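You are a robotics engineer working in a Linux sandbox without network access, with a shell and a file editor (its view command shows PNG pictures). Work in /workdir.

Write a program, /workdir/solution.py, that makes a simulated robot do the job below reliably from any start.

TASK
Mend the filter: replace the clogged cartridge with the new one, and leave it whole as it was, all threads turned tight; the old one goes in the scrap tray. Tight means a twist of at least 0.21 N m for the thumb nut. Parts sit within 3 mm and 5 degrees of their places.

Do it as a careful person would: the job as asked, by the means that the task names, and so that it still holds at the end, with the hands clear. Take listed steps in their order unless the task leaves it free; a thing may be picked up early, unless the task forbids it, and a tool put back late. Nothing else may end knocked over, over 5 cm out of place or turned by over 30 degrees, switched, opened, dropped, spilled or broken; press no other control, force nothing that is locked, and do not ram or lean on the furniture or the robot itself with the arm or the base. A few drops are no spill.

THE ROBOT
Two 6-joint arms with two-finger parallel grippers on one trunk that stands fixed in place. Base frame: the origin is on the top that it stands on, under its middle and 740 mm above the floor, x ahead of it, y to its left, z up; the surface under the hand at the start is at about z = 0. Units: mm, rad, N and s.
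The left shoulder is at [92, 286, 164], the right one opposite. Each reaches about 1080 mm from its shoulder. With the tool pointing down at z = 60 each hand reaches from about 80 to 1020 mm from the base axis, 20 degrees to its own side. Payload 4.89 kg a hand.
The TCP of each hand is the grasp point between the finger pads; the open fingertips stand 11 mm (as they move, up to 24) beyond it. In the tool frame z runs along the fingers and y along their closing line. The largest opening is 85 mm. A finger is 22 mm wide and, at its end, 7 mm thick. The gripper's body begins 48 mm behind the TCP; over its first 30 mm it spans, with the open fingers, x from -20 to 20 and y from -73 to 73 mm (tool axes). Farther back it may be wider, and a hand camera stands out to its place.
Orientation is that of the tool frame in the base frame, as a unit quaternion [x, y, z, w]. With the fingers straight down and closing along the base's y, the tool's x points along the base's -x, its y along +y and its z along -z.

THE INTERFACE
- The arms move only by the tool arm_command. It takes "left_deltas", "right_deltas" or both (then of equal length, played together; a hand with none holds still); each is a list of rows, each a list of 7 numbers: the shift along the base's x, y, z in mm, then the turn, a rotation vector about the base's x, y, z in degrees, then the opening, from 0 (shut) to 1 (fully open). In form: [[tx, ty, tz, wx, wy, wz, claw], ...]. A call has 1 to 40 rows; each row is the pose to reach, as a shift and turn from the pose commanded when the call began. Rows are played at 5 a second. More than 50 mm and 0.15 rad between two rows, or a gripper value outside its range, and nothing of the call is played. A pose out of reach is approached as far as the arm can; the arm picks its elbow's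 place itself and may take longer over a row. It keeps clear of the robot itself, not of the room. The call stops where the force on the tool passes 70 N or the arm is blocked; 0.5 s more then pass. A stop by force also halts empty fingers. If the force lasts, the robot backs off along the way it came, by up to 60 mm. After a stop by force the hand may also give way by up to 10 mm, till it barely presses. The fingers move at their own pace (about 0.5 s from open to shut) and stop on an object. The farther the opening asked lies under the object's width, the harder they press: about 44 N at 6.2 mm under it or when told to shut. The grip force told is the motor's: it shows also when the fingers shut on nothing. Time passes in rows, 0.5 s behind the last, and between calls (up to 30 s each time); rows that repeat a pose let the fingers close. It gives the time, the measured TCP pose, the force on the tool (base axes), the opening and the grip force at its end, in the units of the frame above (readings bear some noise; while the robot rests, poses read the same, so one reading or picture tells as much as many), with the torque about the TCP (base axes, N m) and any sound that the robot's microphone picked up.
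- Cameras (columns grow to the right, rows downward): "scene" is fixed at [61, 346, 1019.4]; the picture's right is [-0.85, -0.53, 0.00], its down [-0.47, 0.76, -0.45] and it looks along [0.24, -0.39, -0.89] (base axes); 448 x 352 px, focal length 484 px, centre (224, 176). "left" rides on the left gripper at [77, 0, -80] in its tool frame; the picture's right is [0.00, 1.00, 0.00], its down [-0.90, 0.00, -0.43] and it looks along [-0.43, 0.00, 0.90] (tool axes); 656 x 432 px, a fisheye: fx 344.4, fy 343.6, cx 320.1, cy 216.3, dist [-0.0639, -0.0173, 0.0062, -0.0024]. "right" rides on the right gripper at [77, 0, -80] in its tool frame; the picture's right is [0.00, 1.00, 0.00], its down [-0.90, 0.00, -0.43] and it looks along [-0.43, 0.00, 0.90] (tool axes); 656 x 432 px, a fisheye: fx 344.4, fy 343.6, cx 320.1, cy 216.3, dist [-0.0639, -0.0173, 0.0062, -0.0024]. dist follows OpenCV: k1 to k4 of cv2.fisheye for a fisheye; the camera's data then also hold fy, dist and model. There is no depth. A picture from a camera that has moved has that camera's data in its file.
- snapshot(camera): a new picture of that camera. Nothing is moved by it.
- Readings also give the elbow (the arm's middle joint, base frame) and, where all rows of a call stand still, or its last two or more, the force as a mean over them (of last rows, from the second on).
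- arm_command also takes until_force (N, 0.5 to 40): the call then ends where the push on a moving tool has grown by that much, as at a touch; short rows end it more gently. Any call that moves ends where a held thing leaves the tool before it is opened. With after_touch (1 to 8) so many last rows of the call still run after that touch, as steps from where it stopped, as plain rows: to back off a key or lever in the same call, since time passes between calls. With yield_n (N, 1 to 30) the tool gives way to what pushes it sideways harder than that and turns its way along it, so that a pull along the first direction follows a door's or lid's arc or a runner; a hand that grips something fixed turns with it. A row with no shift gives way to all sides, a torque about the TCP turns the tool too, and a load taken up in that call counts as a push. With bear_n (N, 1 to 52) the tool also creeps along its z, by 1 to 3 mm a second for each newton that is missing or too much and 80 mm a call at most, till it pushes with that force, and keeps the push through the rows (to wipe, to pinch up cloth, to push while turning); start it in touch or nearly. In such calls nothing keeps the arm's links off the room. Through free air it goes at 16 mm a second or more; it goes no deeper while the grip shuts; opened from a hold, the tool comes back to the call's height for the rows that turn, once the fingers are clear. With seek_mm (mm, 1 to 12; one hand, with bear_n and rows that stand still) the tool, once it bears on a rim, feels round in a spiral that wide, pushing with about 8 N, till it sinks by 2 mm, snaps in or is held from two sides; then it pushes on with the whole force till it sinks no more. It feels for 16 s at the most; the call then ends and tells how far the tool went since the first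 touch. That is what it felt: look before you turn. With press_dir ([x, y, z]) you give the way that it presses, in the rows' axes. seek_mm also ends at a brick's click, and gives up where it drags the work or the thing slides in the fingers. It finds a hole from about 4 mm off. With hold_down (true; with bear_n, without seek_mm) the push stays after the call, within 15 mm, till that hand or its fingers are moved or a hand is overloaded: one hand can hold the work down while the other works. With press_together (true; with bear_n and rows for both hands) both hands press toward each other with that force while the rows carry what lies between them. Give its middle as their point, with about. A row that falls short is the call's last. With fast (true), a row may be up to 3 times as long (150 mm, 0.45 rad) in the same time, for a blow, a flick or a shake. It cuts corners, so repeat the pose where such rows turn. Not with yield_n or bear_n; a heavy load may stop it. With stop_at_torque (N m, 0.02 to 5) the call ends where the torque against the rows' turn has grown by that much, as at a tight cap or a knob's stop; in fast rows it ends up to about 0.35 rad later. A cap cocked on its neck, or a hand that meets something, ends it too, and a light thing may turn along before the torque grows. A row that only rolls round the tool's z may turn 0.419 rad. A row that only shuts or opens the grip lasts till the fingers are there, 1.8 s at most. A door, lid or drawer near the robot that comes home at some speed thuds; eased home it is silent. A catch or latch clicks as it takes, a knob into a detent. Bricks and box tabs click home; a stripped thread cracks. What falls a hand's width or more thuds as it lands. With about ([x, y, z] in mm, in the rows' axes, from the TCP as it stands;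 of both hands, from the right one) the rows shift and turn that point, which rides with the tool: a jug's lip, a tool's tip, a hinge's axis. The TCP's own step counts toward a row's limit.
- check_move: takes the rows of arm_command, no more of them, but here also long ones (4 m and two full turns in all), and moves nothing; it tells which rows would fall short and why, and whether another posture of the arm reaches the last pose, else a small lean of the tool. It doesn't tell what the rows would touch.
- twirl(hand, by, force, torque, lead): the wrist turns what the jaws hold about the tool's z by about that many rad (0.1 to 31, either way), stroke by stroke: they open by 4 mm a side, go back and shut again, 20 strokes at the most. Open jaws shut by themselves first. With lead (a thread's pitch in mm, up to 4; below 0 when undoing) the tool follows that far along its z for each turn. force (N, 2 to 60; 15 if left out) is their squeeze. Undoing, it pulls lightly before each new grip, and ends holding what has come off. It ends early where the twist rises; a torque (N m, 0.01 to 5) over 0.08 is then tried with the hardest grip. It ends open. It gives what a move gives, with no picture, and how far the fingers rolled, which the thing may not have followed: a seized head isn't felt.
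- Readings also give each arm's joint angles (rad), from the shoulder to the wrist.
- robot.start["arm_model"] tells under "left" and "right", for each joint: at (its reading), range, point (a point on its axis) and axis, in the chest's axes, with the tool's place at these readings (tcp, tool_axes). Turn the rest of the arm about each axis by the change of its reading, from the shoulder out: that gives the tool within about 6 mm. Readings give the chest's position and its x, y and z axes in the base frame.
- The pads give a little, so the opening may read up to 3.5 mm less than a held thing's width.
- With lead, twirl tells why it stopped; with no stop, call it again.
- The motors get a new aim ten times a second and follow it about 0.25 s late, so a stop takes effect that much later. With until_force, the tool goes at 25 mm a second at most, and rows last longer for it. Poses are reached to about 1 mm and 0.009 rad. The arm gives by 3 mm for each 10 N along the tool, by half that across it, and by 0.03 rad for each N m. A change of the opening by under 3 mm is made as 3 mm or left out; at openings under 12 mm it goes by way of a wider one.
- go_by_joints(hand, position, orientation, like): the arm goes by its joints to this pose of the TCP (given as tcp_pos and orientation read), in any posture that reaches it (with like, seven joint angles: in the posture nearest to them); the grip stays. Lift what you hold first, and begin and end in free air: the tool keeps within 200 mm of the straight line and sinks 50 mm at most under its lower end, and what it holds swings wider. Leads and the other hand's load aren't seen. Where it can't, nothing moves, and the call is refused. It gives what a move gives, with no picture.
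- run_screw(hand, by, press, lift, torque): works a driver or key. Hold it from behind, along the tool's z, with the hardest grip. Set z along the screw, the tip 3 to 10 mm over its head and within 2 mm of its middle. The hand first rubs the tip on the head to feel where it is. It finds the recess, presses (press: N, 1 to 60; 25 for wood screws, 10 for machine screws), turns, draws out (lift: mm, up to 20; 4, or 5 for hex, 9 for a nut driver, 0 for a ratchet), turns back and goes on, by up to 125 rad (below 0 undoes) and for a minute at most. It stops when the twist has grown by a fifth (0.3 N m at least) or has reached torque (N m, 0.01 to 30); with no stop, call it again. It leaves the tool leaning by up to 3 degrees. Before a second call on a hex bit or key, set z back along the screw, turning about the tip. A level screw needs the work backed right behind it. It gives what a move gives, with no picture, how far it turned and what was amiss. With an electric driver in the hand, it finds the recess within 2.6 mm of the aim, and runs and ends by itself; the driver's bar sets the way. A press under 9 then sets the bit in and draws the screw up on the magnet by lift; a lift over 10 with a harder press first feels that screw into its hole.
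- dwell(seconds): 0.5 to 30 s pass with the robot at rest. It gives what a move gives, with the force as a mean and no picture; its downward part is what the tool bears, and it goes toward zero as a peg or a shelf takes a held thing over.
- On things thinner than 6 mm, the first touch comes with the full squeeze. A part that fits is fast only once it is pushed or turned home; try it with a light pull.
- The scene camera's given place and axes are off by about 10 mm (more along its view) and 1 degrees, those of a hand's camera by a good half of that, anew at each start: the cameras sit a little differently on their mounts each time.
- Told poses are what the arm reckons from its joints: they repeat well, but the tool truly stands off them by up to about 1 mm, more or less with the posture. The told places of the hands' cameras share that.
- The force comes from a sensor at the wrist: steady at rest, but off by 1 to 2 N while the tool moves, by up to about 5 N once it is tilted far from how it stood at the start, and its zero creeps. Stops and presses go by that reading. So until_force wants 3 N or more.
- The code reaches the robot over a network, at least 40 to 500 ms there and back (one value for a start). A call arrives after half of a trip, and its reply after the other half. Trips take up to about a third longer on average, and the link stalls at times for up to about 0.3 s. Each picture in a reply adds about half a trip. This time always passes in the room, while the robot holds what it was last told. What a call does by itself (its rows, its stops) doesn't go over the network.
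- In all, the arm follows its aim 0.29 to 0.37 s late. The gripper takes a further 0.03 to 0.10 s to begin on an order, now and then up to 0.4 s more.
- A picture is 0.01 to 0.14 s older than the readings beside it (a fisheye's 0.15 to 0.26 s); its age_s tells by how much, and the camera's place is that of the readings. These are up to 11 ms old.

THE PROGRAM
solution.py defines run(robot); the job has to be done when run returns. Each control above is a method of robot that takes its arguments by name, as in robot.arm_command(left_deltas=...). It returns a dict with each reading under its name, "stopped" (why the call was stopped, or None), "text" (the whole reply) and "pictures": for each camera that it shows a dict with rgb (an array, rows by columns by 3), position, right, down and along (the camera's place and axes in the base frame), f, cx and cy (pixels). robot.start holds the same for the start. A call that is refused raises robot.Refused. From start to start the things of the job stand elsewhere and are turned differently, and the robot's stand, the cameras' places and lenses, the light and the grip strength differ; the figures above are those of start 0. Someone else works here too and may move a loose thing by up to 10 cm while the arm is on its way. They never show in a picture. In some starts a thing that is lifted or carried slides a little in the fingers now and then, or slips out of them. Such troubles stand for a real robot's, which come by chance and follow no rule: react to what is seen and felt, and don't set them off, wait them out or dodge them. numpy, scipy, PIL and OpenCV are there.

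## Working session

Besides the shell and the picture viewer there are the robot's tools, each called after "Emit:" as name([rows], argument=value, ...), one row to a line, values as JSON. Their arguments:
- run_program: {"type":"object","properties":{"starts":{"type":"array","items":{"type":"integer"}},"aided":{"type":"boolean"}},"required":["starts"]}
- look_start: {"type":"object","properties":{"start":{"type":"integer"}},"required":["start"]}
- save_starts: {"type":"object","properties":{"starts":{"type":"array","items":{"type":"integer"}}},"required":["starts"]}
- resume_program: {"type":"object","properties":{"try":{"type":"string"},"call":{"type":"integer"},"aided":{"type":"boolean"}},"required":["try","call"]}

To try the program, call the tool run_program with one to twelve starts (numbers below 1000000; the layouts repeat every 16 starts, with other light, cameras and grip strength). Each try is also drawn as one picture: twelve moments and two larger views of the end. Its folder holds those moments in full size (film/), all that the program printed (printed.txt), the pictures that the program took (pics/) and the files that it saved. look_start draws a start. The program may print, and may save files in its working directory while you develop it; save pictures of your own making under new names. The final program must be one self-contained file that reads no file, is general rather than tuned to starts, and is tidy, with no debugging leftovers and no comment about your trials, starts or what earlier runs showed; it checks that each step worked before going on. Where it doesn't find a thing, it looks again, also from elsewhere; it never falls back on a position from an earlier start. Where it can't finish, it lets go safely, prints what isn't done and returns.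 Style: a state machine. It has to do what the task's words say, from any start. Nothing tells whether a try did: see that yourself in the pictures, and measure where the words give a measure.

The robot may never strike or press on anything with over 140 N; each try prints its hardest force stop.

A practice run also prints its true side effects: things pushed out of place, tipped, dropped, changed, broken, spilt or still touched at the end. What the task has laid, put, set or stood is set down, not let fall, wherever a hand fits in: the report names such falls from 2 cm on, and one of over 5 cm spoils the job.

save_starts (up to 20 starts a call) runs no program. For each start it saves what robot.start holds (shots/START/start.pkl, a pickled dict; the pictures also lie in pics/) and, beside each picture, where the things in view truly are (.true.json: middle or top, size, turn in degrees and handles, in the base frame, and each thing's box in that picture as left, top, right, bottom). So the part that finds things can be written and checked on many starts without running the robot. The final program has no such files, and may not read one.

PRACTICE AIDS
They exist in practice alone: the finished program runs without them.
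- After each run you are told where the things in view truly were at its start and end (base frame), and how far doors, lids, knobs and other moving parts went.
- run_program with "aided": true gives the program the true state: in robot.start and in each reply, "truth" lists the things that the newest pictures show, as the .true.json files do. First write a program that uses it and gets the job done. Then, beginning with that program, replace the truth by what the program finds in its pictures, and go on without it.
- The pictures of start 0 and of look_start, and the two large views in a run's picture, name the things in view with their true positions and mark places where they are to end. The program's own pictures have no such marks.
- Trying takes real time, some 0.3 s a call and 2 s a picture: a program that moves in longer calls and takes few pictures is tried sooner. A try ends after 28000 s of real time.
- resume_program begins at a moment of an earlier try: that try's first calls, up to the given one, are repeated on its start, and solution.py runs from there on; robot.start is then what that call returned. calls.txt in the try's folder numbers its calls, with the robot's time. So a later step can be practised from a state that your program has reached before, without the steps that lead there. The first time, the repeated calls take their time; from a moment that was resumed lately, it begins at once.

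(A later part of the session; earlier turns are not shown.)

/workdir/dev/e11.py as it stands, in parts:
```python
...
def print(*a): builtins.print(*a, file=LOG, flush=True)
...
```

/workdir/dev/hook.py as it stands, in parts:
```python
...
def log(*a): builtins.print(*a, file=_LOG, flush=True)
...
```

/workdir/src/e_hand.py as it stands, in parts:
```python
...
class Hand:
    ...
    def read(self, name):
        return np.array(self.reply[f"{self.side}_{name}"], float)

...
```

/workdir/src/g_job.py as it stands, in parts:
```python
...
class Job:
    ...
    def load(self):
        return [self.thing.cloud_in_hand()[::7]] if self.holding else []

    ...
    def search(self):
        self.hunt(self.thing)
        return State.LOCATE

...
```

```bash
cd /workdir; tail -42 runs/015_start101/log.txt | cut -c1-230; echo ======; tail -40 runs/015_start109/log.txt | cut -c1-260
```

```text
PUT_DOWN right thumb nut/TABLE t=249.5 call=87 aim=[168.  -52.  239.5] yaw=-45 pitch=0 place=[310.   33.9 185. ]
   call 89 t 260.8 tcp [167.9, -52.4, 26.0] open 27.7 F [-0.2, -0.7, 0.7] Mz 0.01 stopped in row 29 (left hand): the force on the tool changed by as much as was asked; the commanded pose now lies on the row's line, as far along as
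   fit#90 nut [167.4 -51.8   1. ] d=[-0.5  0.6  0.5] lean 0.2 q 0.53 tint 0.99 TRUE [167.0, -52.0] z0.0 tilt 0 yaw -112.0
   fit#90 nut [167.5 -51.9   1. ] d=[-0.4  0.5  0.5] lean 0.0 q 0.53 tint 0.99 TRUE [167.0, -52.0] z0.0 tilt 0 yaw -112.0
LOCATE right thumb nut/TABLE t=262.9 call=91 aim=[168. -52.  26.] yaw=-45 pitch=0 place=[168. -52.   0.]
   fit#94 nut [167.7 -52.    0. ] d=[-0.3  0.   0. ] lean 0.0 q 0.66 tint 0.99 TRUE [167.0, -52.0] z0.0 tilt 0 yaw -112.0
   fit#94 nut [167.5 -51.9   0.6] d=[-0.2  0.1  0.6] lean 0.4 q 0.66 tint 0.99 TRUE [167.0, -52.0] z0.0 tilt 0 yaw -112.0
NEXT_STEP right thumb nut/TABLE t=265.2 call=94 aim=[168.  -52.   95.8] yaw=-45 pitch=0 place=[167.7 -52.    0. ]
LOCATE yoke/TABLE t=268.4 call=95 aim=[168.  -52.  238.4] yaw=-45 pitch=0 place=[310.   95.9 173. ]
   fit#98 yoke [310.2  95.7 173. ] d=[ 0.2 -0.2  0. ] lean 0.0 q 0.88 tint 0.97 TRUE [310.0, 95.0] z173.0 tilt 0 yaw -90.0
   fit#98 yoke [310.2  95.6 173.3] d=[-0.  -0.1  0.3] lean 0.5 q 0.91 tint 0.97 TRUE [310.0, 95.0] z173.0 tilt 0 yaw -90.0
GRIP yoke/TABLE t=270.9 call=98 aim=[310.   95.9 268. ] yaw=-90 pitch=0 place=[310.2  95.7 173. ]
   fit#101 yoke [310.4  95.4 173. ] d=[ 0.2 -0.3  0. ] lean 0.0 q 0.75 tint 0.92 TRUE [310.0, 95.0] z173.0 tilt 0 yaw -90.0
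CARRY yoke/TABLE t=278.6 call=102 aim=[310.2  95.7 198. ] yaw=-90 pitch=0 place=[310.2  95.7 173. ]
   fit#106 yoke [ 147.2 -147.8  213.1] d=[ 0.1  0.2 -0.5] lean 0.2 q 0.82 tint 0.83 TRUE [146.0, -148.0] z213.0 tilt 0 yaw -45.0
   fit#106 yoke [ 147.2 -147.9  212.9] d=[ 0.1  0.1 -0.7] lean 0.0 q 0.81 tint 0.83 TRUE [146.0, -148.0] z213.0 tilt 0 yaw -45.0
   bare 1.00
   landing (array([ 148., -148.,    0.]), np.float64(45.0)) regrip False -> PUT_DOWN
PUT_DOWN yoke/TABLE t=283.9 call=106 aim=[ 148. -148.  239.] yaw=-45 pitch=0 place=[310.2  95.7 173. ]
   call 108 t 295.3 tcp [148.3, -148.7, 25.7] open 24.1 F [-0.5, 0.8, 1.0] Mz 0.02 stopped in row 29 (left hand): the force on the tool changed by as much as was asked; the commanded pose now lies on the row's line, as far along a
   fit#109 yoke [ 148.5 -148.6    0.3] d=[ 0.2  0.1 -0.4] lean 0.0 q 0.84 tint 0.90 TRUE [148.0, -149.0] z0.0 tilt 0 yaw -45.0
   fit#109 yoke [ 148.4 -148.7    0.3] d=[ 0.1  0.  -0.4] lean 0.0 q 0.81 tint 0.90 TRUE [148.0, -149.0] z0.0 tilt 0 yaw -45.0
LOCATE yoke/TABLE t=297.4 call=110 aim=[ 148.  -148.    25.7] yaw=-45 pitch=0 place=[ 148. -148.    0.]
   check: left hand would fall short: row 2, 3, 4, 5, 6 (row 2: the arm would meet the other arm; short by 46.0 mm and 0.0 rad; another posture of the arm reaches the las
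SEARCH yoke/TABLE t=297.4 call=111 aim=[ 148.  -148.    25.7] yaw=-45 pitch=0 place=[ 148. -148.    0.]
   call 112 t 300.1 tcp [148.0, -148.6, 122.8] open 46.1 F [-0.2, -0.9, -0.8] Mz -0.01 left hand out of reach, approached as far as the arm can: row 8 (row 8: the arm would meet the other arm; short by 24.0 mm and 0.0 rad) TRUE [1
   TROUBLE out of reach
RECOVER yoke/TABLE t=300.1 call=112 aim=[ 148.  -148.6  122.8] yaw=-45 pitch=-0 place=[ 148. -148.    0.]
   call 114 t 302.8 tcp [148.3, -148.3, 123.7] open 46.1 F [-0.3, -0.3, -0.8] Mz -0.01 left hand out of reach, approached as far as the arm can: row 1 (row 1: the arm would meet the other arm; short by 7.0 mm and 0.0 rad) TRUE [14
   TROUBLE out of reach
RECOVER yoke/TABLE t=302.8 call=114 aim=[ 148.3 -148.3  123.7] yaw=-45 pitch=-0 place=[ 148. -148.    0.]
   call 116 t 305.4 tcp [148.3, -148.4, 123.7] open 46.1 F [-0.1, -0.7, -0.9] Mz 0.0 left hand out of reach, approached as far as the arm can: row 1 (row 1: the arm would meet the other arm; short by 10.0 mm and 0.0 rad) TRUE [148
   TROUBLE out of reach
RECOVER yoke/TABLE t=305.4 call=116 aim=[ 148.3 -148.4  123.7] yaw=-45 pitch=-0 place=[ 148. -148.    0.]
   call 118 t 307.9 tcp [148.3, -148.4, 123.7] open 46.1 F [-0.1, -0.4, -1.0] Mz -0.01 left hand out of reach, approached as far as the arm can: row 1 (row 1: the arm would meet the other arm; short by 10.0 mm and 0.0 rad) TRUE [1
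   TROUBLE out of reach
RECOVER yoke/TABLE t=307.9 call=118 aim=[ 148.3 -148.4  123.7] yaw=-45 pitch=-0 place=[ 148. -148.    0.]
   call 120 t 310.6 tcp [148.2, -148.4, 124.7] open 46.1 F [0.1, 0.1, -0.8] Mz -0.01 left hand out of reach, approached as far as the arm can: row 1 (row 1: the arm would meet the other arm; short by 9.0 mm and 0.0 rad) TRUE [148.
   TROUBLE out of reach
GIVE_UP yoke/TABLE t=310.6 call=120 aim=[ 148.2 -148.4  124.7] yaw=-45 pitch=-0 place=[ 148. -148.    0.]
   call 122 t 313.3 tcp [148.3, -148.3, 124.6] open 46.1 F [0.1, 0.0, -0.5] Mz -0.01 left hand out of reach, approached as far as the arm can: row 1 (row 1: the arm would meet the other arm; short by 10.0 mm and 0.0 rad) TRUE [148
END t 313.3 calls 122 cpu 14
======
   call 29 t 55.8 tcp [309.6, 156.5, 210.9] open 27.2 F [0.0, 1.1, 0.6] Mz -0.03  TRUE [310.0, 157.0] z185.0 tilt 0 yaw -118.0
   call 30 t 60.0 tcp [309.8, 156.5, 212.0] open 27.2 F [2.1, 0.1, -8.9] Mz 0.0  TRUE [310.0, 157.0] z186.0 tilt 0 yaw -148.0
   call 31 t 65.1 tcp [309.6, 156.3, 211.6] open 37.1 F [-0.2, 0.0, 0.5] Mz 0.0  TRUE [310.0, 157.0] z186.0 tilt 0 yaw -148.0
   call 32 t 66.6 tcp [309.7, 156.5, 211.8] open 27.2 F [0.2, 0.5, 0.2] Mz -0.01  TRUE [310.0, 157.0] z186.0 tilt 0 yaw -148.0
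   call 33 t 70.8 tcp [309.8, 156.5, 212.7] open 27.2 F [0.5, -1.0, -6.2] Mz 0.02  TRUE [310.0, 157.0] z187.0 tilt 0 yaw -178.0
   call 34 t 75.9 tcp [309.7, 156.4, 213.1] open 37.1 F [0.9, -0.3, 0.7] Mz 0.01  TRUE [310.0, 157.0] z187.0 tilt 0 yaw -178.0
   call 35 t 77.4 tcp [309.6, 156.7, 213.3] open 27.2 F [0.4, 0.0, 1.3] Mz -0.01  TRUE [310.0, 157.0] z187.0 tilt 0 yaw -177.0
   call 36 t 81.6 tcp [309.6, 156.7, 214.2] open 27.2 F [0.5, -0.2, -6.4] Mz 0.01  TRUE [310.0, 157.0] z188.0 tilt 0 yaw 153.0
   call 37 t 86.7 tcp [309.2, 156.5, 213.6] open 37.1 F [-0.2, 0.3, 0.0] Mz 0.0  TRUE [310.0, 157.0] z188.0 tilt 0 yaw 153.0
   call 38 t 88.2 tcp [309.1, 156.6, 213.8] open 27.2 F [-0.1, 0.3, 1.7] Mz -0.02  TRUE [310.0, 157.0] z188.0 tilt 0 yaw 153.0
   call 39 t 92.4 tcp [309.5, 157.1, 214.9] open 27.2 F [0.1, 0.1, -6.2] Mz 0.01  TRUE [310.0, 157.0] z189.0 tilt 0 yaw 123.0
   call 40 t 97.5 tcp [310.0, 156.7, 214.7] open 37.1 F [-0.2, 0.2, 0.3] Mz 0.0  TRUE [310.0, 157.0] z189.0 tilt 0 yaw 123.0
   call 41 t 99.0 tcp [310.0, 156.7, 214.9] open 27.2 F [0.2, 0.4, 0.8] Mz -0.02  TRUE [310.0, 157.0] z189.0 tilt 0 yaw 123.0
   call 42 t 103.3 tcp [309.9, 156.3, 215.6] open 27.2 F [0.3, -0.4, -6.5] Mz 0.01  TRUE [310.0, 157.0] z190.0 tilt 0 yaw 93.0
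   call 43 t 108.3 tcp [310.0, 156.0, 215.5] open 37.1 F [0.6, 0.1, 0.4] Mz 0.0  TRUE [310.0, 157.0] z190.0 tilt 0 yaw 93.0
   call 44 t 109.8 tcp [310.1, 156.2, 215.6] open 27.2 F [0.8, 1.3, 1.6] Mz 0.0  TRUE [310.0, 157.0] z190.0 tilt 0 yaw 94.0
   call 45 t 114.1 tcp [309.8, 156.8, 218.9] open 27.2 F [0.7, 0.5, 1.1] Mz 0.0  TRUE [310.0, 157.0] z190.0 tilt 0 yaw 66.0
CARRY left thumb nut/TABLE t=114.1 call=45 aim=[309.6 156.4 219.4] yaw=140 pitch=0 place=[309.6 156.4 185. ]
   call 48 t 119.4 tcp [215.3, 104.6, 239.4] open 0.0 F [0.3, -0.1, 0.6] Mz 0.0 heard: thud | stopped in row 15 (left hand): the held thing left the tool; the commanded pose is now the measured one TRUE [310.0, 33.0] z184.0 tilt 0 yaw -90.0
   TROUBLE stopped in row 15 (left hand): the held thing left the tool; the commanded pose is now the measured one
RECOVER left thumb nut/TABLE t=119.4 call=48 aim=[215.3 104.6 239.4] yaw=35 pitch=-0 place=[309.6 156.4 185. ]
SEARCH left thumb nut/TABLE t=120.6 call=49 aim=[215.3 104.6 239.4] yaw=35 pitch=-0 place=[309.6 156.4 185. ]
   spot#52 left thumb nut True [259.1 -46.3   0. ] TRUE [260.0, -46.0] z0.0 tilt 0 yaw -38.0
LOCATE left thumb nut/TABLE t=123.8 call=52 aim=[215.3 104.6 320. ] yaw=-41 pitch=0 place=[259.1 -46.3   0. ]
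   call 55 t 134.0 tcp [260.1, -41.9, 118.9] open 46.2 F [0.7, 0.0, 0.1] Mz -0.05 stopped in row 17 (left hand): the force on the tool changed by as much as was asked; the commanded pose now lies on the row's line, as far along as the tool got TRUE [260.0, -46
   TROUBLE the hand met something on its way to the left thumb nut
RECOVER left thumb nut/TABLE t=134.0 call=55 aim=[260.1 -42.4 118.9] yaw=75 pitch=-20 place=[259.1 -46.3   0. ]
LOCATE left thumb nut/TABLE t=137.5 call=57 aim=[260.  -42.1 241.7] yaw=75 pitch=-20 place=[259.1 -46.3   0. ]
   call 60 t 144.5 tcp [260.1, -42.4, 118.6] open 46.2 F [-3.0, 1.9, 0.8] Mz 0.26 stopped in row 17 (left hand): the force on the tool changed by as much as was asked; the commanded pose now lies on the row's line, as far along as the tool got TRUE [260.0, -46
   TROUBLE the hand met something on its way to the left thumb nut
RECOVER left thumb nut/TABLE t=144.5 call=60 aim=[260.1 -42.4 118.6] yaw=75 pitch=-20 place=[259.1 -46.3   0. ]
LOCATE left thumb nut/TABLE t=148.1 call=62 aim=[260.1 -42.4 240.9] yaw=75 pitch=-20 place=[259.1 -46.3   0. ]
   call 64 t 154.2 tcp [259.9, -42.7, 116.6] open 46.2 F [-1.2, -0.4, -0.7] Mz 0.08 stopped in row 18 (left hand): the force on the tool changed by as much as was asked; the commanded pose now lies on the row's line, as far along as the tool got TRUE [260.0, -
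   TROUBLE the hand met something on its way to the left thumb nut
RECOVER left thumb nut/TABLE t=154.2 call=64 aim=[260.1 -42.4 116.6] yaw=75 pitch=-20 place=[259.1 -46.3   0. ]
LOCATE left thumb nut/TABLE t=157.8 call=66 aim=[260.1 -42.4 241.4] yaw=75 pitch=-20 place=[259.1 -46.3   0. ]
   call 68 t 163.7 tcp [259.7, -43.0, 119.1] open 46.2 F [-4.4, -1.4, 1.8] Mz 0.26 stopped in row 17 (left hand): the force on the tool changed by as much as was asked; the commanded pose now lies on the row's line, as far along as the tool got TRUE [260.0, -4
   TROUBLE the hand met something on its way to the left thumb nut
GIVE_UP left thumb nut/TABLE t=163.7 call=68 aim=[260.1 -42.4 119.1] yaw=75 pitch=-20 place=[259.1 -46.3   0. ]
END t 167.3 calls 70 cpu 13
```

```bash
cd /workdir && for s in 103 106 107 108 111; do echo "== $s"; grep -B2 -A8 "TROUBLE" runs/015_start$s/log.txt | grep -v "^RECOVER\|TROUBLE" | cut -c1-200 | sed 's/stopped in row.*tool/LEFT/' ; done | cut -c1-170
```

```text
== 103
CARRY end cap/SEAT t=476.8 call=227 aim=[669.3 252.9  32. ] yaw=-45 pitch=0 place=[669.3 253.    0. ]
   call 228 t 478.2 tcp [670.9, 253.4, 95.6] open 0.0 F [-0.4, 0.7, 0.1] Mz 0.0 LEFT; the commanded pose is now the measured one TRUE [667.0, 257.
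SEARCH end cap/SEAT t=482.0 call=230 aim=[670.1 253.2 238.7] yaw=-45 pitch=-0 place=[669.3 253.    0. ]
   spot#233 end cap True [667.7 256.7   0. ] TRUE [667.0, 257.0] z0.0 tilt 0 yaw 167.0
LOCATE end cap/SEAT t=484.2 call=233 aim=[670.1 253.2 320. ] yaw=-3 pitch=0 place=[667.7 256.7   0. ]
   fit#237 cap [667.4 256.6   0. ] d=[-0.2 -0.1  0. ] lean 0.0 q 0.65 tint 0.87 TRUE [667.0, 257.0] z0.0 tilt 0 yaw 167.0
   fit#237 cap [667.4 256.7   0.4] d=[-0.1  0.1  0.4] lean 0.8 q 0.67 tint 0.87 TRUE [667.0, 257.0] z0.0 tilt 0 yaw 167.0
GRIP end cap/SEAT t=492.9 call=237 aim=[667.7 256.7 102. ] yaw=-45 pitch=0 place=[667.4 256.6   0. ]
   fit#240 cap [667.1 256.7   0. ] d=[-0.4  0.1  0. ] lean 0.0 q 0.51 tint 0.70 TRUE [667.0, 257.0] z0.0 tilt 0 yaw 167.0
--
GRIP yoke/SEAT t=604.7 call=301 aim=[384.4 280.   95. ] yaw=15 pitch=0 place=[384.5 279.6   0. ]
   call 303 t 609.4 tcp [385.3, 279.5, 33.7] open 45.6 F [-0.3, 0.4, 1.2] Mz 0.01 LEFT changed by as much as was asked; the commanded pose now lies on th
LOCATE yoke/SEAT t=613.6 call=305 aim=[384.5 279.6 238.7] yaw=15 pitch=0 place=[384.5 279.6   0. ]
   fit#308 yoke [382.5 281.9   0. ] d=[-2.   2.3  0. ] lean 0.0 q 0.06 tint 0.00 TRUE [469.0, 282.0] z0.0 tilt 0 yaw 16.0
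   fit#308 yoke [382.3 281.8  -0.3] d=[-0.2 -0.1 -0.3] lean 0.2 q 0.06 tint 0.00 TRUE [469.0, 282.0] z0.0 tilt 0 yaw 16.0
SEARCH yoke/SEAT t=620.3 call=308 aim=[384.5 279.6  95. ] yaw=15 pitch=0 place=[384.5 279.6   0. ]
   spot#312 yoke True [469.2 281.    0. ] TRUE [469.0, 282.0] z0.0 tilt 0 yaw 16.0
LOCATE yoke/SEAT t=624.5 call=312 aim=[384.5 279.6 320. ] yaw=-1 pitch=0 place=[469.2 281.    0. ]
   fit#316 yoke [469.  281.1   0. ] d=[-0.2  0.1  0. ] lean 0.0 q 0.87 tint 0.62 TRUE [469.0, 282.0] z0.0 tilt 0 yaw 16.0
== 106
PUT_DOWN left thumb nut/TABLE t=126.3 call=49 aim=[156.   76.  239.5] yaw=-30 pitch=0 place=[310.2 156.3 185. ]
   call 51 t 128.9 tcp [155.9, 76.1, 218.8] open 0.0 F [0.2, -0.1, 0.5] Mz 0.01 heard: thud | LEFT; the commanded pose is now the measured one TRU
SEARCH left thumb nut/TABLE t=131.8 call=53 aim=[155.6  76.1 238.6] yaw=-30 pitch=-0 place=[310.2 156.3 185. ]
   spot#56 left thumb nut True [149.4  81.1   0. ] TRUE [149.0, 82.0] z0.0 tilt 0 yaw -105.0
LOCATE left thumb nut/TABLE t=133.7 call=56 aim=[155.6  76.1 320. ] yaw=-52 pitch=0 place=[149.4  81.1   0. ]
   fit#60 nut [148.8  82.    0. ] d=[-0.6  0.9  0. ] lean 0.0 q 0.48 tint 0.96 TRUE [149.0, 82.0] z0.0 tilt 0 yaw -105.0
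   fit#60 nut [148.7  81.8   0.4] d=[-0.1 -0.2  0.4] lean 0.3 q 0.48 tint 0.96 TRUE [149.0, 82.0] z0.0 tilt 0 yaw -105.0
NEXT_STEP left thumb nut/TABLE t=144.9 call=60 aim=[149.4  81.1  95.5] yaw=60 pitch=0 place=[148.8  82.    0. ]
LOCATE right thumb nut/TABLE t=147.7 call=61 aim=[149.4  81.1 238.4] yaw=60 pitch=0 place=[310.1  32.3 185. ]
--
CARRY end cap/SEAT t=476.8 call=224 aim=[481.2 303.2  32. ] yaw=-30 pitch=0 place=[481.1 303.1   0. ]
   call 225 t 478.6 tcp [481.5, 303.0, 134.7] open 0.0 F [0.3, 0.7, -0.2] Mz -0.02 LEFT; the commanded pose is now the measured one TRUE [480.0, 3
SEARCH end cap/SEAT t=482.2 call=227 aim=[481.  303.  238.6] yaw=-30 pitch=-0 place=[481.1 303.1   0. ]
   spot#230 end cap True [481.  302.8   0. ] TRUE [480.0, 304.0] z0.0 tilt 0 yaw -178.0
LOCATE end cap/SEAT t=484.2 call=230 aim=[481. 303. 320.] yaw=2 pitch=0 place=[481.  302.8   0. ]
   fit#234 cap [480.7 302.9   0. ] d=[-0.2  0.1  0. ] lean 0.0 q 0.63 tint 0.90 TRUE [480.0, 304.0] z0.0 tilt 0 yaw -178.0
   fit#234 cap [480.4 303.    0.8] d=[-0.3  0.2  0.8] lean 0.1 q 0.65 tint 0.90 TRUE [480.0, 304.0] z0.0 tilt 0 yaw -178.0
GRIP end cap/SEAT t=493.0 call=234 aim=[481.  302.8 102. ] yaw=-30 pitch=0 place=[480.7 302.9   0. ]
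   fit#237 cap [480.4 303.2   0. ] d=[-0.3  0.3  0. ] lean 0.0 q 0.53 tint 0.67 TRUE [480.0, 304.0] z0.0 tilt 0 yaw -178.0
== 107
CARRY left thumb nut/SEAT t=749.1 call=368 aim=[156.6  67.1  25.5] yaw=-30 pitch=0 place=[156.6  67.    0. ]
   call 371 t 753.6 tcp [214.6, 101.1, 239.6] open 0.0 F [1.0, 0.0, -1.1] Mz -0.01 heard: thud | LEFT; the commanded pose is now the measured one 
SEARCH left thumb nut/SEAT t=755.1 call=372 aim=[214.6 101.1 239.6] yaw=-1 pitch=-0 place=[156.6  67.    0. ]
   spot#375 left thumb nut True [183.2  91.2   0. ] TRUE [182.0, 92.0] z0.0 tilt 0 yaw -88.0
LOCATE left thumb nut/SEAT t=757.3 call=375 aim=[214.6 101.1 320. ] yaw=-42 pitch=0 place=[183.2  91.2   0. ]
   fit#379 nut [182.3  91.7   0. ] d=[-1.   0.5  0. ] lean 0.0 q 0.67 tint 0.97 TRUE [182.0, 92.0] z0.0 tilt 0 yaw -88.0
   fit#379 nut [182.2  91.7   0.2] d=[-0.   0.   0.2] lean 0.4 q 0.68 tint 0.97 TRUE [182.0, 92.0] z0.0 tilt 0 yaw -88.0
GRIP left thumb nut/SEAT t=765.9 call=379 aim=[183.2  91.2  95.5] yaw=-15 pitch=0 place=[182.3  91.7   0. ]
   fit#382 nut [182.3  91.8   0. ] d=[0.  0.1 0. ] lean 0.0 q 0.64 tint 0.89 TRUE [182.0, 92.0] z0.0 tilt 0 yaw -88.0
== 108
CARRY clogged cartridge/TRAY t=402.0 call=186 aim=[310.5  94.8 102. ] yaw=45 pitch=0 place=[310.5  94.8  24. ]
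   call 187 t 404.3 tcp [311.8, 93.4, 257.0] open 0.0 F [-0.3, 0.2, -0.3] Mz -0.02 LEFT; the commanded pose is now the measured one TRUE [311.0, 9
SEARCH clogged cartridge/TRAY t=405.6 call=188 aim=[311.8  93.4 257. ] yaw=45 pitch=0 place=[310.5  94.8  24. ]
   spot#191 clogged cartridge True [310.9  94.4  24. ] TRUE [311.0, 94.0] z24.0 tilt 0 yaw -89.0
LOCATE clogged cartridge/TRAY t=408.8 call=191 aim=[311.8  93.4 320. ] yaw=-33 pitch=0 place=[310.9  94.4  24. ]
   fit#195 clogged [310.7  94.5  24. ] d=[-0.2  0.1  0. ] lean 0.0 q 0.50 tint 0.78 TRUE [311.0, 94.0] z24.0 tilt 0 yaw -89.0
   fit#195 clogged [310.8  95.2  23.4] d=[ 0.1  0.7 -0.6] lean 0.4 q 0.52 tint 0.78 TRUE [311.0, 94.0] z24.0 tilt 0 yaw -89.0
GRIP clogged cartridge/TRAY t=415.8 call=195 aim=[310.9  94.4 172. ] yaw=45 pitch=0 place=[310.7  94.5  24. ]
   fit#198 clogged [310.9  94.6  24. ] d=[0.2 0.1 0. ] lean 0.0 q 0.45 tint 0.79 TRUE [311.0, 94.0] z24.0 tilt 0 yaw -89.0
CARRY clogged cartridge/TRAY t=422.3 call=199 aim=[310.7  94.5 102. ] yaw=45 pitch=0 place=[310.7  94.5  24. ]
   call 200 t 424.9 tcp [310.2, 94.7, 291.3] open 0.0 F [-0.5, -0.2, -0.1] Mz -0.01 LEFT; the commanded pose is now the measured one TRUE [309.0,
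SEARCH clogged cartridge/TRAY t=426.2 call=201 aim=[310.2  94.7 291.3] yaw=45 pitch=0 place=[310.7  94.5  24. ]
   spot#204 clogged cartridge True [308.6  95.   24. ] TRUE [309.0, 95.0] z24.0 tilt 0 yaw -87.0
LOCATE clogged cartridge/TRAY t=429.4 call=204 aim=[310.2  94.7 320. ] yaw=-33 pitch=0 place=[308.6  95.   24. ]
   fit#208 clogged [308.4  95.2  24. ] d=[-0.2  0.2  0. ] lean 0.0 q 0.52 tint 0.79 TRUE [309.0, 95.0] z24.0 tilt 0 yaw -87.0
   fit#208 clogged [308.8  95.7  23.5] d=[ 0.5  0.5 -0.5] lean 0.4 q 0.54 tint 0.79 TRUE [309.0, 95.0] z24.0 tilt 0 yaw -87.0
GRIP clogged cartridge/TRAY t=436.4 call=208 aim=[308.6  95.  172. ] yaw=45 pitch=0 place=[308.4  95.2  24. ]
   fit#211 clogged [308.5  95.2  24. ] d=[0.1 0.  0. ] lean 0.0 q 0.44 tint 0.77 TRUE [309.0, 95.0] z24.0 tilt 0 yaw -87.0
--
CARRY left thumb nut/SEAT t=811.9 call=399 aim=[212.4 -39.8  25.5] yaw=-30 pitch=0 place=[212.4 -39.8   0. ]
   call 400 t 813.8 tcp [211.9, -38.9, 146.0] open 0.0 F [-0.5, -0.1, -0.3] Mz 0.0 LEFT; the commanded pose is now the measured one TRUE [310.0, 3
SEARCH left thumb nut/SEAT t=817.2 call=402 aim=[211.8 -38.9 238. ] yaw=-30 pitch=0 place=[212.4 -39.8   0. ]
   spot#405 left thumb nut True [202.5 -57.9   0. ] TRUE [203.0, -58.0] z0.0 tilt 0 yaw -101.0
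LOCATE left thumb nut/SEAT t=819.0 call=405 aim=[211.8 -38.9 320. ] yaw=-56 pitch=0 place=[202.5 -57.9   0. ]
   fit#409 nut [202.9 -57.7   0. ] d=[0.3 0.2 0. ] lean 0.0 q 0.51 tint 0.94 TRUE [203.0, -58.0] z0.0 tilt 0 yaw -101.0
   fit#409 nut [202.8 -57.7   0.5] d=[-0.   0.   0.5] lean 0.9 q 0.52 tint 0.94 TRUE [203.0, -58.0] z0.0 tilt 0 yaw -101.0
GRIP left thumb nut/SEAT t=827.6 call=409 aim=[202.5 -57.9  95.5] yaw=-30 pitch=0 place=[202.9 -57.7   0. ]
   fit#412 nut [202.9 -57.6   0. ] d=[0.  0.1 0. ] lean 0.0 q 0.50 tint 0.96 TRUE [203.0, -58.0] z0.0 tilt 0 yaw -101.0
== 111
CARRY clogged cartridge/TRAY t=396.3 call=190 aim=[311.4 144.3 102. ] yaw=-45 pitch=0 place=[311.4 144.3  24. ]
   call 191 t 398.0 tcp [312.0, 144.0, 170.6] open 0.0 F [0.3, 0.2, 0.1] Mz 0.01 LEFT; the commanded pose is now the measured one TRUE [310.0, 145
SEARCH clogged cartridge/TRAY t=401.3 call=193 aim=[312.  144.1 238.2] yaw=-45 pitch=-0 place=[311.4 144.3  24. ]
   spot#196 clogged cartridge True [310.7 144.8  24. ] TRUE [310.0, 145.0] z24.0 tilt 0 yaw -90.0
LOCATE clogged cartridge/TRAY t=402.9 call=196 aim=[312.  144.1 320. ] yaw=-27 pitch=0 place=[310.7 144.8  24. ]
   fit#200 clogged [310.7 144.7  24. ] d=[ 0.  -0.1  0. ] lean 0.0 q 0.50 tint 0.82 TRUE [310.0, 145.0] z24.0 tilt 0 yaw -90.0
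   fit#200 clogged [310.6 144.4  23.6] d=[-0.1 -0.2 -0.4] lean 0.1 q 0.51 tint 0.82 TRUE [310.0, 145.0] z24.0 tilt 0 yaw -90.0
GRIP clogged cartridge/TRAY t=410.7 call=200 aim=[310.7 144.8 172. ] yaw=-135 pitch=0 place=[310.7 144.7  24. ]
   fit#203 clogged [310.5 144.3  24. ] d=[-0.2 -0.4  0. ] lean 0.0 q 0.54 tint 0.51 TRUE [310.0, 145.0] z24.0 tilt 0 yaw -90.0
```

```bash
cd /workdir && cat > dev/sum.py <<'E'
import sys, re, glob, numpy as np
for d in sorted(glob.glob(f'/workdir/runs/{sys.argv[1]}_start*')):
    L = open(d + '/log.txt').read().split('\n'); state = ''; out = []; tw = []; last = None
    for i, l in enumerate(L):
        if l[:1].isupper():
            if state.startswith('TIGHTEN') and mz: tw.append(f"{len(mz)-8}:{np.mean(mz[-4:-1])-np.mean(mz[2:6]):.2f}")
            state = l.split(' t=')[0]; mz = []
        elif l.startswith('   call') and state.startswith('TIGHTEN'): mz.append(float(re.search(r'Mz (\S+)', l).group(1)))
        elif 'seek' in l.lower() or 'spiral' in l: out.append('seek ' + state)
        elif l.startswith('   fit') and state.startswith(('CARRY', 'PUT_DOWN')) and 'tray' not in l and not L[i+1].startswith('   fit#' + l.split('#')[1].split()[0] + ' ' + l.split()[1]):
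            dd = np.array(re.search(r'd=\[(.*?)\]', l).group(1).split(), float); q = float(re.search(r' q (\S+)', l).group(1)); ln = float(re.search(r'lean (\S+)', l).group(1))
            if abs(dd).max() > 2.3 or q < 0.36 or ln > 0: out.append(f"{state.split('/')[0][:14]} d={dd} q{q} lean{ln}")
        elif l.startswith('   check:'): out.append('check')
        elif 'regrip True' in l: out.append('regrip ' + state)
    print(d.split('/')[-1], 'tight', tw, '|', '; '.join(out))
E
python3 dev/sum.py 015; python3 - <<'E'
import pickle, numpy as np
np.set_printoptions(suppress=True, precision=2)
import glob
s = pickle.load(open(sorted(glob.glob('/workdir/shots/*/start.pkl'))[0], 'rb'))
for side in ('left','right'):
    m = s['arm_model'][side]
    for k in m: print(side, k, np.array(m[k]).round(2).tolist())
E
```

```text
015_start100 tight ['8:0.37', '15:0.38', '10:0.43'] | 
015_start101 tight [] | check
015_start102 tight ['7:0.40', '6:0.35', '9:0.39'] | check
015_start103 tight ['9:0.38', '7:0.35', '11:0.36'] | check; check; check; check; CARRY bell d=[-0.5 -1.6 -6.1] q0.52 lean0.0
015_start104 tight ['7:0.35', '7:0.36', '9:0.35'] | PUT_DOWN scree d=[-0.7  0.4 -3.5] q0.41 lean0.0; check; check; check; check; check; check
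015_start105 tight ['9:0.39', '7:0.39', '4:0.43'] | check
015_start106 tight ['9:0.38', '9:0.37', '4:0.44'] | 
015_start107 tight ['7:0.36', '8:0.36', '4:0.35'] | check; check; check; check; check; check
015_start108 tight ['7:0.36', '14:0.42', '6:0.38'] | check; check; check; check; check; check; check; check; check; check; CARRY bell d=[-0.9 -0.7 -5.6] q0.54 lean0.0
015_start109 tight [] | 
015_start110 tight ['11:0.35', '7:0.38', '4:0.48'] | 
015_start111 tight ['11:0.36', '14:0.44', '4:0.47'] | PUT_DOWN bell d=[-1.2  0.5 -3.9] q0.55 lean0.0; check; check; check; check; check; check; check; check; check; check; CARRY right th d=[-0.8 -0.9 -2.8] q0.64 lean0.0; check; check
left at [-0.24, -0.18, 0.0, 1.71, 1.53, 1.57, -0.23]
left range [[-2.97, 2.97], [-1.66, 1.95], [0.0, 0.0], [0.03, 2.86], [-1.15, 4.76], [-2.97, 2.97], [-3.05, 3.05]]
left point [[60.0, 420.0, 0.0], [92.3, 285.8, 0.0], [92.3, 285.8, 0.0], [-14.4, 394.9, 417.8], [366.3, 486.6, 435.5], [396.1, 363.1, 435.5], [493.4, 386.6, 335.6]]
left axis [[0.0, 0.0, -1.0], [-0.23, 0.97, 0.0], [0.0, 0.0, 0.0], [-0.23, 0.97, 0.0], [0.23, -0.97, 0.0], [0.97, 0.23, 0.0], [-0.0, -0.0, 1.0]]Traceback (most recent call last):
  File "<stdin>", line 7, in <module>
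numpy._core._exceptions._UFuncOutputCastingError: Cannot cast ufunc 'multiply' output from dtype('float64') to dtype('bool') with casting rule 'same_kind'
```

View /workdir/runs/015_start109/film.png

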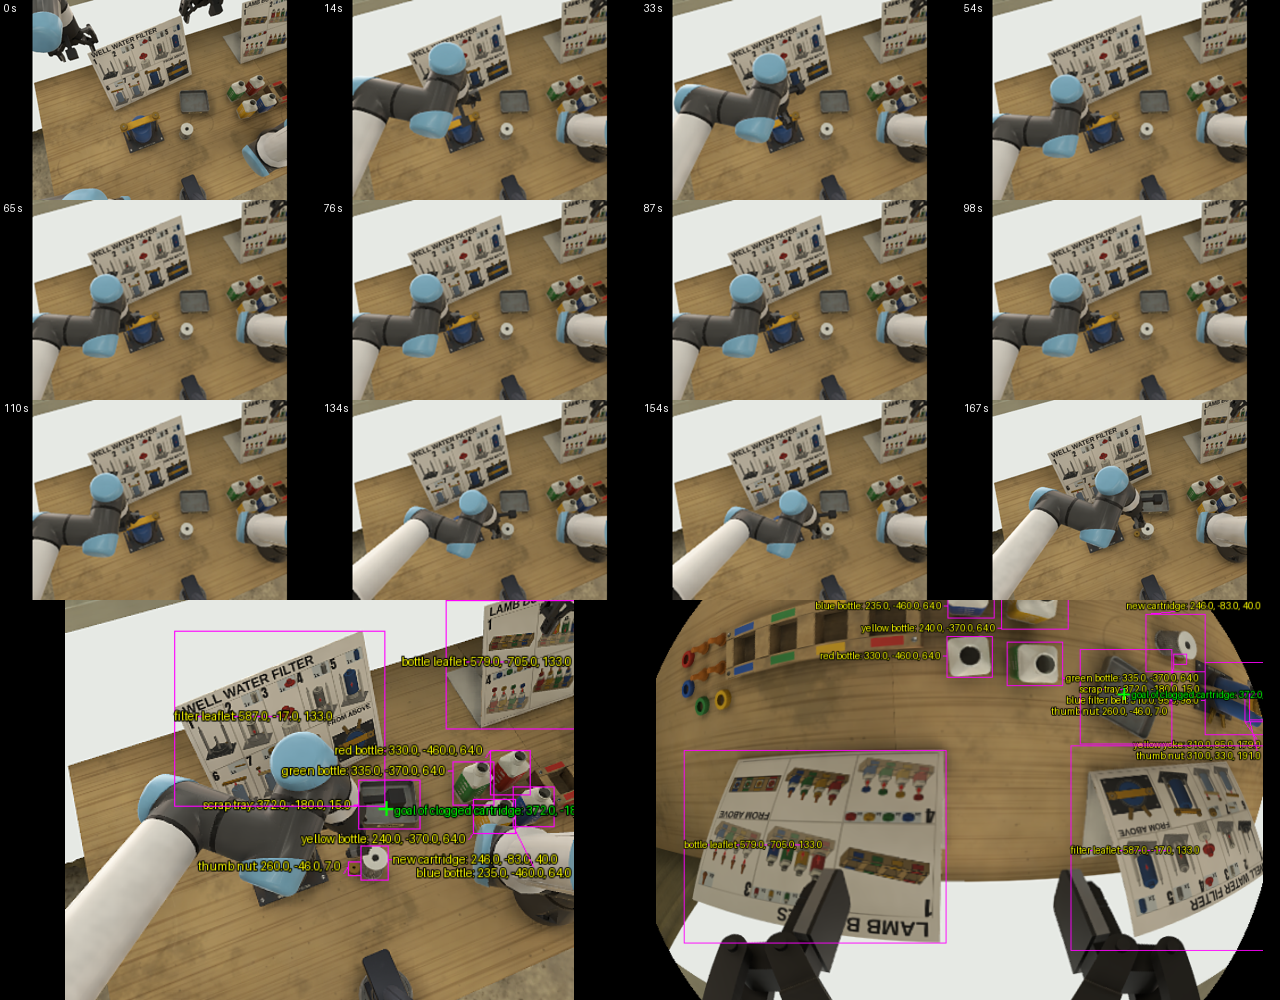

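```bash
cd /workdir && cat dev/t13.py dev/core.py; ls runs/015_start103/pics | head -100 | tr '\n' ' '; grep -n "^LOCATE\|^CARRY" runs/015_start103/log.txt | sed -n 18,30p | cut -c1-110
```

```text
from core import *
M = pickle.load(open('mounts.pkl', 'rb')); ims = []
class Rb:
    Refused = KeyError
    def __init__(s, st): s.start = st
for s in STARTS:
    st = pickle.load(open(f'/workdir/shots/{int(s.split("start")[1])}/start.pkl', 'rb'))
    job = Job(Rb(st)); cam = job.camera; cam.mount = M[s][0][:6]
    job.hand.reaches = lambda *p: apart(p[-1].place, job.hand.base) > 222
    job.views = [load(f, cam) for f in ffiles(s, 'survey')] + [load(f, cam) for f in ffiles(s, 'calib')][-4:]
    whole = job.filter = Sighting(M[s][1], M[s][2], 1, 1, None); job.frame = whole.place + FRAME.cloud @ whole.axes.T
    for t in (*job.parts, job.new): t.seat = whole.place + whole.axes @ t.seat
    for t in job.parts: t.place, t.turn = t.seat, heading(whole.axes)
    for v in job.views: job.table.carve(v)
    job.table.explain(job.frame)
    t0 = time.time(); job.take_stock(); out = [s, f'{time.time() - t0:.1f}s']
    for t, name in ((job.new, 'new cart'), (job.tray, 'tray')):
        e = apart(t.place, [tr(u, name) for u in job.views if tr(u, name)][0]['centre']); out.append(f'{name} {e:.1f}')
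    t0 = time.time(); hands = []
    while job.steps[0][1] is not Goal.TIGHT:
        t, g = job.steps[0]; P = job.planner(); h = P.grasp(t)
        if not h: out.append('NOGRASP ' + t.name); break
        t.hold = h; pose = job.hand.unwound(h.pose(t.place, t.turn, t.kind.gap)); r1 = P.room(pose.place + underside(t.kind.gap) @ pose.axes.T)
        L = P.parking(t, whole.place) if g is Goal.TABLE else P.landing(t, job.tray.place + 4 * UP, t.turn) if g is Goal.TRAY else P.landing(t, t.seat, heading(whole.axes))
        if not L: out.append('NOLAND ' + t.name); break
        t.place, t.turn = L; p2 = job.hand.unwound(h.pose(*L, t.kind.gap)); r2 = P.room(p2.place + underside(t.kind.gap) @ p2.axes.T)
        out.append(f'{t.name[:3]}:{pose.yaw:.0f}/{r1}>{p2.yaw:.0f}/{r2}')
        if t is job.old: H = job.table.heights(np.vstack([job.frame] + [x.cloud() for x in job.things]))
        job.steps.pop(0)
    print(*out, f'{time.time() - t0:.1f}s')
    im = cv2.applyColorMap((H / 270 * 255).astype(np.uint8), cv2.COLORMAP_JET); im[H == 0] = 255
    im = cv2.resize(im[::-1, ::-1], None, fx=1.6, fy=1.6, interpolation=cv2.INTER_NEAREST); cv2.putText(im, s, (3, 14), 0, .5, (255, 255, 255), 1); ims.append(im)
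sheet('/workdir/pics/v.png', ims, 4)
import glob, sys, pickle
_src = ''.join(open(f).read() for f in sorted(glob.glob('/workdir/src/[a-z]_*.py')))
exec(compile(_src, 'core_src', 'exec'), globals())
import time
np.set_printoptions(suppress=True, linewidth=200)
STARTS = [f'012_start{s}' for s in range(1, 7)] + [f'013_start{s}' for s in range(6, 16)]
def ffiles(s, pat=''): return sorted(glob.glob(f'/workdir/runs/{s}/shot*{pat}*.pkl'))
def load(f, cam):
    d = pickle.load(open(f, 'rb'))
    R = Rotation.from_quat(d['quat']).as_matrix()
    v = View(cam, d['pic'], np.array(d['pos']), d['opening'])
    v.truth = d['truth']; v.name = '/'.join(f.split('/')[-2:]); v.pos = np.array(d['pos']); v.tag = d['tag']; v.opening = d['opening']
    return v
def tr(v, name, near=None):
    t = [t for t in v.truth if name in t['name'] and 'centre' in t]
    if near is not None: t.sort(key=lambda t: np.linalg.norm(np.array(t['centre']) - near))
    return t[0] if t else None
def draw(v, shape=None, p=None, R=None, scale=2, crop=True, mask=False, pad=15):
    im = np.ascontiguousarray(v.picture['rgb'][:, :, ::-1]).copy()
    if mask: im[v.open < .5] = im[v.open < .5] // 2 + np.array([0, 60, 0], np.uint8)
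    im = cv2.resize(im, None, fx=scale, fy=scale, interpolation=cv2.INTER_CUBIC)
    if shape is not None:
        P, T = shape.edges((v.eye() - p) @ R)
        uv = (v.project(p + P @ R.T) + .5) * scale - .5
        for u in uv: cv2.circle(im, (int(round(u[0])), int(round(u[1]))), 1 if scale > 2 else 0, (0, 255, 0), -1)
        if crop:
            lo = np.maximum(uv.min(0) - pad * scale, 0).astype(int); hi = (uv.max(0) + pad * scale).astype(int)
            if im[lo[1]:hi[1], lo[0]:hi[0]].size: im = im[lo[1]:hi[1], lo[0]:hi[0]]
    return np.ascontiguousarray(im[::-1, ::-1])
def sheet(out, ims, cols, size=None):
    if size: ims = [cv2.resize(i, None, fx=min(size[0] / i.shape[1], size[1] / i.shape[0]), fy=min(size[0] / i.shape[1], size[1] / i.shape[0]), interpolation=cv2.INTER_AREA) for i in ims]
    h = max(i.shape[0] for i in ims); w = max(i.shape[1] for i in ims)
    ims = [np.pad(i, ((0, h - i.shape[0]), (0, w - i.shape[1]), (0, 0))) for i in ims]
    while len(ims) % cols: ims.append(np.zeros_like(ims[0]))
    cv2.imwrite(out, np.vstack([np.hstack(ims[i:i + cols]) for i in range(0, len(ims), cols)]))
NAMES = {'nut': NUT, 'yoke': YOKE, 'bell': BELL, 'screen': SCREEN, 'cap': CAP, 'new cart': NEW, 'clogged': CLOGGED, 'tray': TRAY}

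def camera(s):
    st = pickle.load(open(f'/workdir/shots/{int(s.split("start")[1])}/start.pkl', 'rb'))
    return Camera(st['pictures']['left'], np.array(st['left_tcp_pos']), Rotation.from_quat(st['left_orientation']).as_matrix())
000_left.json 000_left.png 000_right.json 000_right.png 000_scene.json 000_scene.png 003_left.json 003_left.png 006_left.json 006_left.png 008_left.json 008_left.png 010_left.json 010_left.png 015_left.json 015_left.png 018_left.json 018_left.png 020_left.json 020_left.png 022_left.json 022_left.png 026_left.json 026_left.png 029_left.json 029_left.png 067_left.json 067_left.png 072_left.json 072_left.png 076_left.json 076_left.png 081_left.json 081_left.png 083_left.json 083_left.png 116_left.json 116_left.png 119_left.json 119_left.png 124_left.json 124_left.png 128_left.json 128_left.png 131_left.json 131_left.png 137_left.json 137_left.png 141_left.json 141_left.png 145_left.json 145_left.png 149_left.json 149_left.png 152_left.json 152_left.png 158_left.json 158_left.png 162_left.json 162_left.png 166_left.json 166_left.png 171_left.json 171_left.png 174_left.json 174_left.png 180_left.json 180_left.png 184_left.json 184_left.png 188_left.json 188_left.png 193_left.json 193_left.png 196_left.json 196_left.png 207_left.json 207_left.png 211_left.json 211_left.png 215_left.json 215_left.png 221_left.json 221_left.png 225_left.json 225_left.png 230_left.json 230_left.png 233_left.json 233_left.png 238_left.json 238_left.png 243_left.json 243_left.png 246_left.json 246_left.png 251_left.json 251_left.png 255_left.json 255_left.png 160:LOCATE end cap/TABLE t=379.2 call=174 aim=[668.  252.   31.8] yaw=-45 pitch=0 place=[668. 252.   0.]
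164:LOCATE clogged cartridge/TRAY t=384.1 call=178 aim=[668.  252.  238.4] yaw=-45 pitch=0 place=[310.1  94.2 
169:CARRY clogged cartridge/TRAY t=401.8 call=187 aim=[310.8  94.1 102. ] yaw=45 pitch=0 place=[310.8  94.1  2
178:LOCATE clogged cartridge/TRAY t=419.2 call=195 aim=[ 345.5 -147.1   81.8] yaw=45 pitch=0 place=[ 345.5 -14
183:LOCATE new cartridge/SEAT t=423.4 call=199 aim=[ 345.5 -147.1  238.4] yaw=45 pitch=0 place=[201.9 -42.4   
188:CARRY new cartridge/SEAT t=436.7 call=207 aim=[201.5 -42.2  78. ] yaw=45 pitch=0 place=[201.5 -42.2   0. ]
196:LOCATE new cartridge/SEAT t=453.3 call=215 aim=[310.1  94.2 101.9] yaw=45 pitch=0 place=[310.1  94.2  24. 
200:LOCATE end cap/SEAT t=457.4 call=219 aim=[310.1  94.2 238.4] yaw=45 pitch=0 place=[669.3 252.9   0. ]
205:CARRY end cap/SEAT t=476.8 call=227 aim=[669.3 252.9  32. ] yaw=-45 pitch=0 place=[669.3 253.    0. ]
211:LOCATE end cap/SEAT t=484.2 call=233 aim=[670.1 253.2 320. ] yaw=-3 pitch=0 place=[667.7 256.7   0. ]
216:CARRY end cap/SEAT t=499.5 call=241 aim=[667.4 256.6  32. ] yaw=-45 pitch=0 place=[667.4 256.6   0. ]
228:LOCATE end cap/SEAT t=525.5 call=253 aim=[309.1  95.6 135.7] yaw=60 pitch=0 place=[310.1  94.2 104. ]
232:LOCATE screen/SEAT t=530.5 call=258 aim=[310.1  94.2 238.4] yaw=60 pitch=0 place=[ 196.2 -154.1    0. ]
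```

```bash
cd /workdir && python3 - <<'E'
import cv2, numpy as np
ims = [cv2.imread(f'runs/015_start103/pics/{n}_left.png')[::-1, ::-1] for n in ('211', '180', '246', '251')]
cv2.imwrite('pics/v.png', np.vstack([np.hstack(ims[:2]), np.hstack(ims[2:])]))
E
sed -n 216,231p runs/015_start103/log.txt | cut -c1-210
```

```text
CARRY end cap/SEAT t=499.5 call=241 aim=[667.4 256.6  32. ] yaw=-45 pitch=0 place=[667.4 256.6   0. ]
   fit#246 cap [310.   92.7 264.8] d=[-0.7 -1.2  0.8] lean 0.3 q 0.47 tint 0.74 TRUE [310.0, 93.0] z264.0 tilt 0 yaw -88.0
   fit#246 cap [310.   92.6 264.9] d=[-0.7 -1.3  0.9] lean 0.0 q 0.48 tint 0.74 TRUE [310.0, 93.0] z264.0 tilt 0 yaw -88.0
   landing (array([310.1,  94.2, 104. ]), -0.06558538556462193) regrip False -> PUT_DOWN
PUT_DOWN end cap/SEAT t=508.1 call=246 aim=[310.1  94.2 296.4] yaw=60 pitch=0 place=[667.4 256.6   0. ]
   call 248 t 516.4 tcp [310.7, 94.4, 140.3] open 22.0 F [-1.0, 2.0, 0.0] Mz -0.01 stopped in row 22 (left hand): the force on the tool changed by as much as was asked; the commanded pose now lies on the row's 
   fit#249 cap [310.1  93.4 108.9] d=[-0.6 -1.   0.6] lean 0.4 q 0.50 tint 0.76 TRUE [310.0, 94.0] z109.0 tilt 0 yaw -88.0
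   fit#249 cap [310.1  93.3 109.1] d=[-0.6 -1.1  0.8] lean 0.0 q 0.49 tint 0.76 TRUE [310.0, 94.0] z109.0 tilt 0 yaw -88.0
   call 250 t 522.9 tcp [309.1, 95.6, 135.8] open 22.0 F [0.6, 0.7, 0.5] Mz -0.02 the left tool went since the first touch: [-1.8, 1.1, 0.2] | stopped in row 3 (left hand): it sank and bears again, or is held f
   call 251 t 523.9 tcp [309.1, 95.6, 135.7] open 22.0 F [0.1, 0.3, 0.6] Mz 0.0 stopped in row 2 (left hand): the force on the tool changed by as much as was asked; the commanded pose now lies on the row's line
   fit#252 cap [308.6  94.5 104.5] d=[-0.5 -1.1  0.8] lean 0.3 q 0.43 tint 0.77 TRUE [309.0, 95.0] z104.0 tilt 0 yaw -88.0
   fit#252 cap [308.5  94.4 104.7] d=[-0.6 -1.2  1. ] lean 0.0 q 0.43 tint 0.77 TRUE [309.0, 95.0] z104.0 tilt 0 yaw -88.0
LOCATE end cap/SEAT t=525.5 call=253 aim=[309.1  95.6 135.7] yaw=60 pitch=0 place=[310.1  94.2 104. ]
   fit#257 cap [309.1  94.7 104. ] d=[-1.   0.5  0. ] lean 0.0 q 0.63 tint 0.89 TRUE [309.0, 95.0] z104.0 tilt 0 yaw -88.0
   fit#257 cap [309.1  94.8 103.8] d=[ 0.   0.1 -0.2] lean 1.3 q 0.65 tint 0.89 TRUE [309.0, 95.0] z104.0 tilt 0 yaw -88.0
NEXT_STEP end cap/SEAT t=528.6 call=257 aim=[310.1  94.2 206.4] yaw=60 pitch=0 place=[309.1  94.7 104. ]
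```

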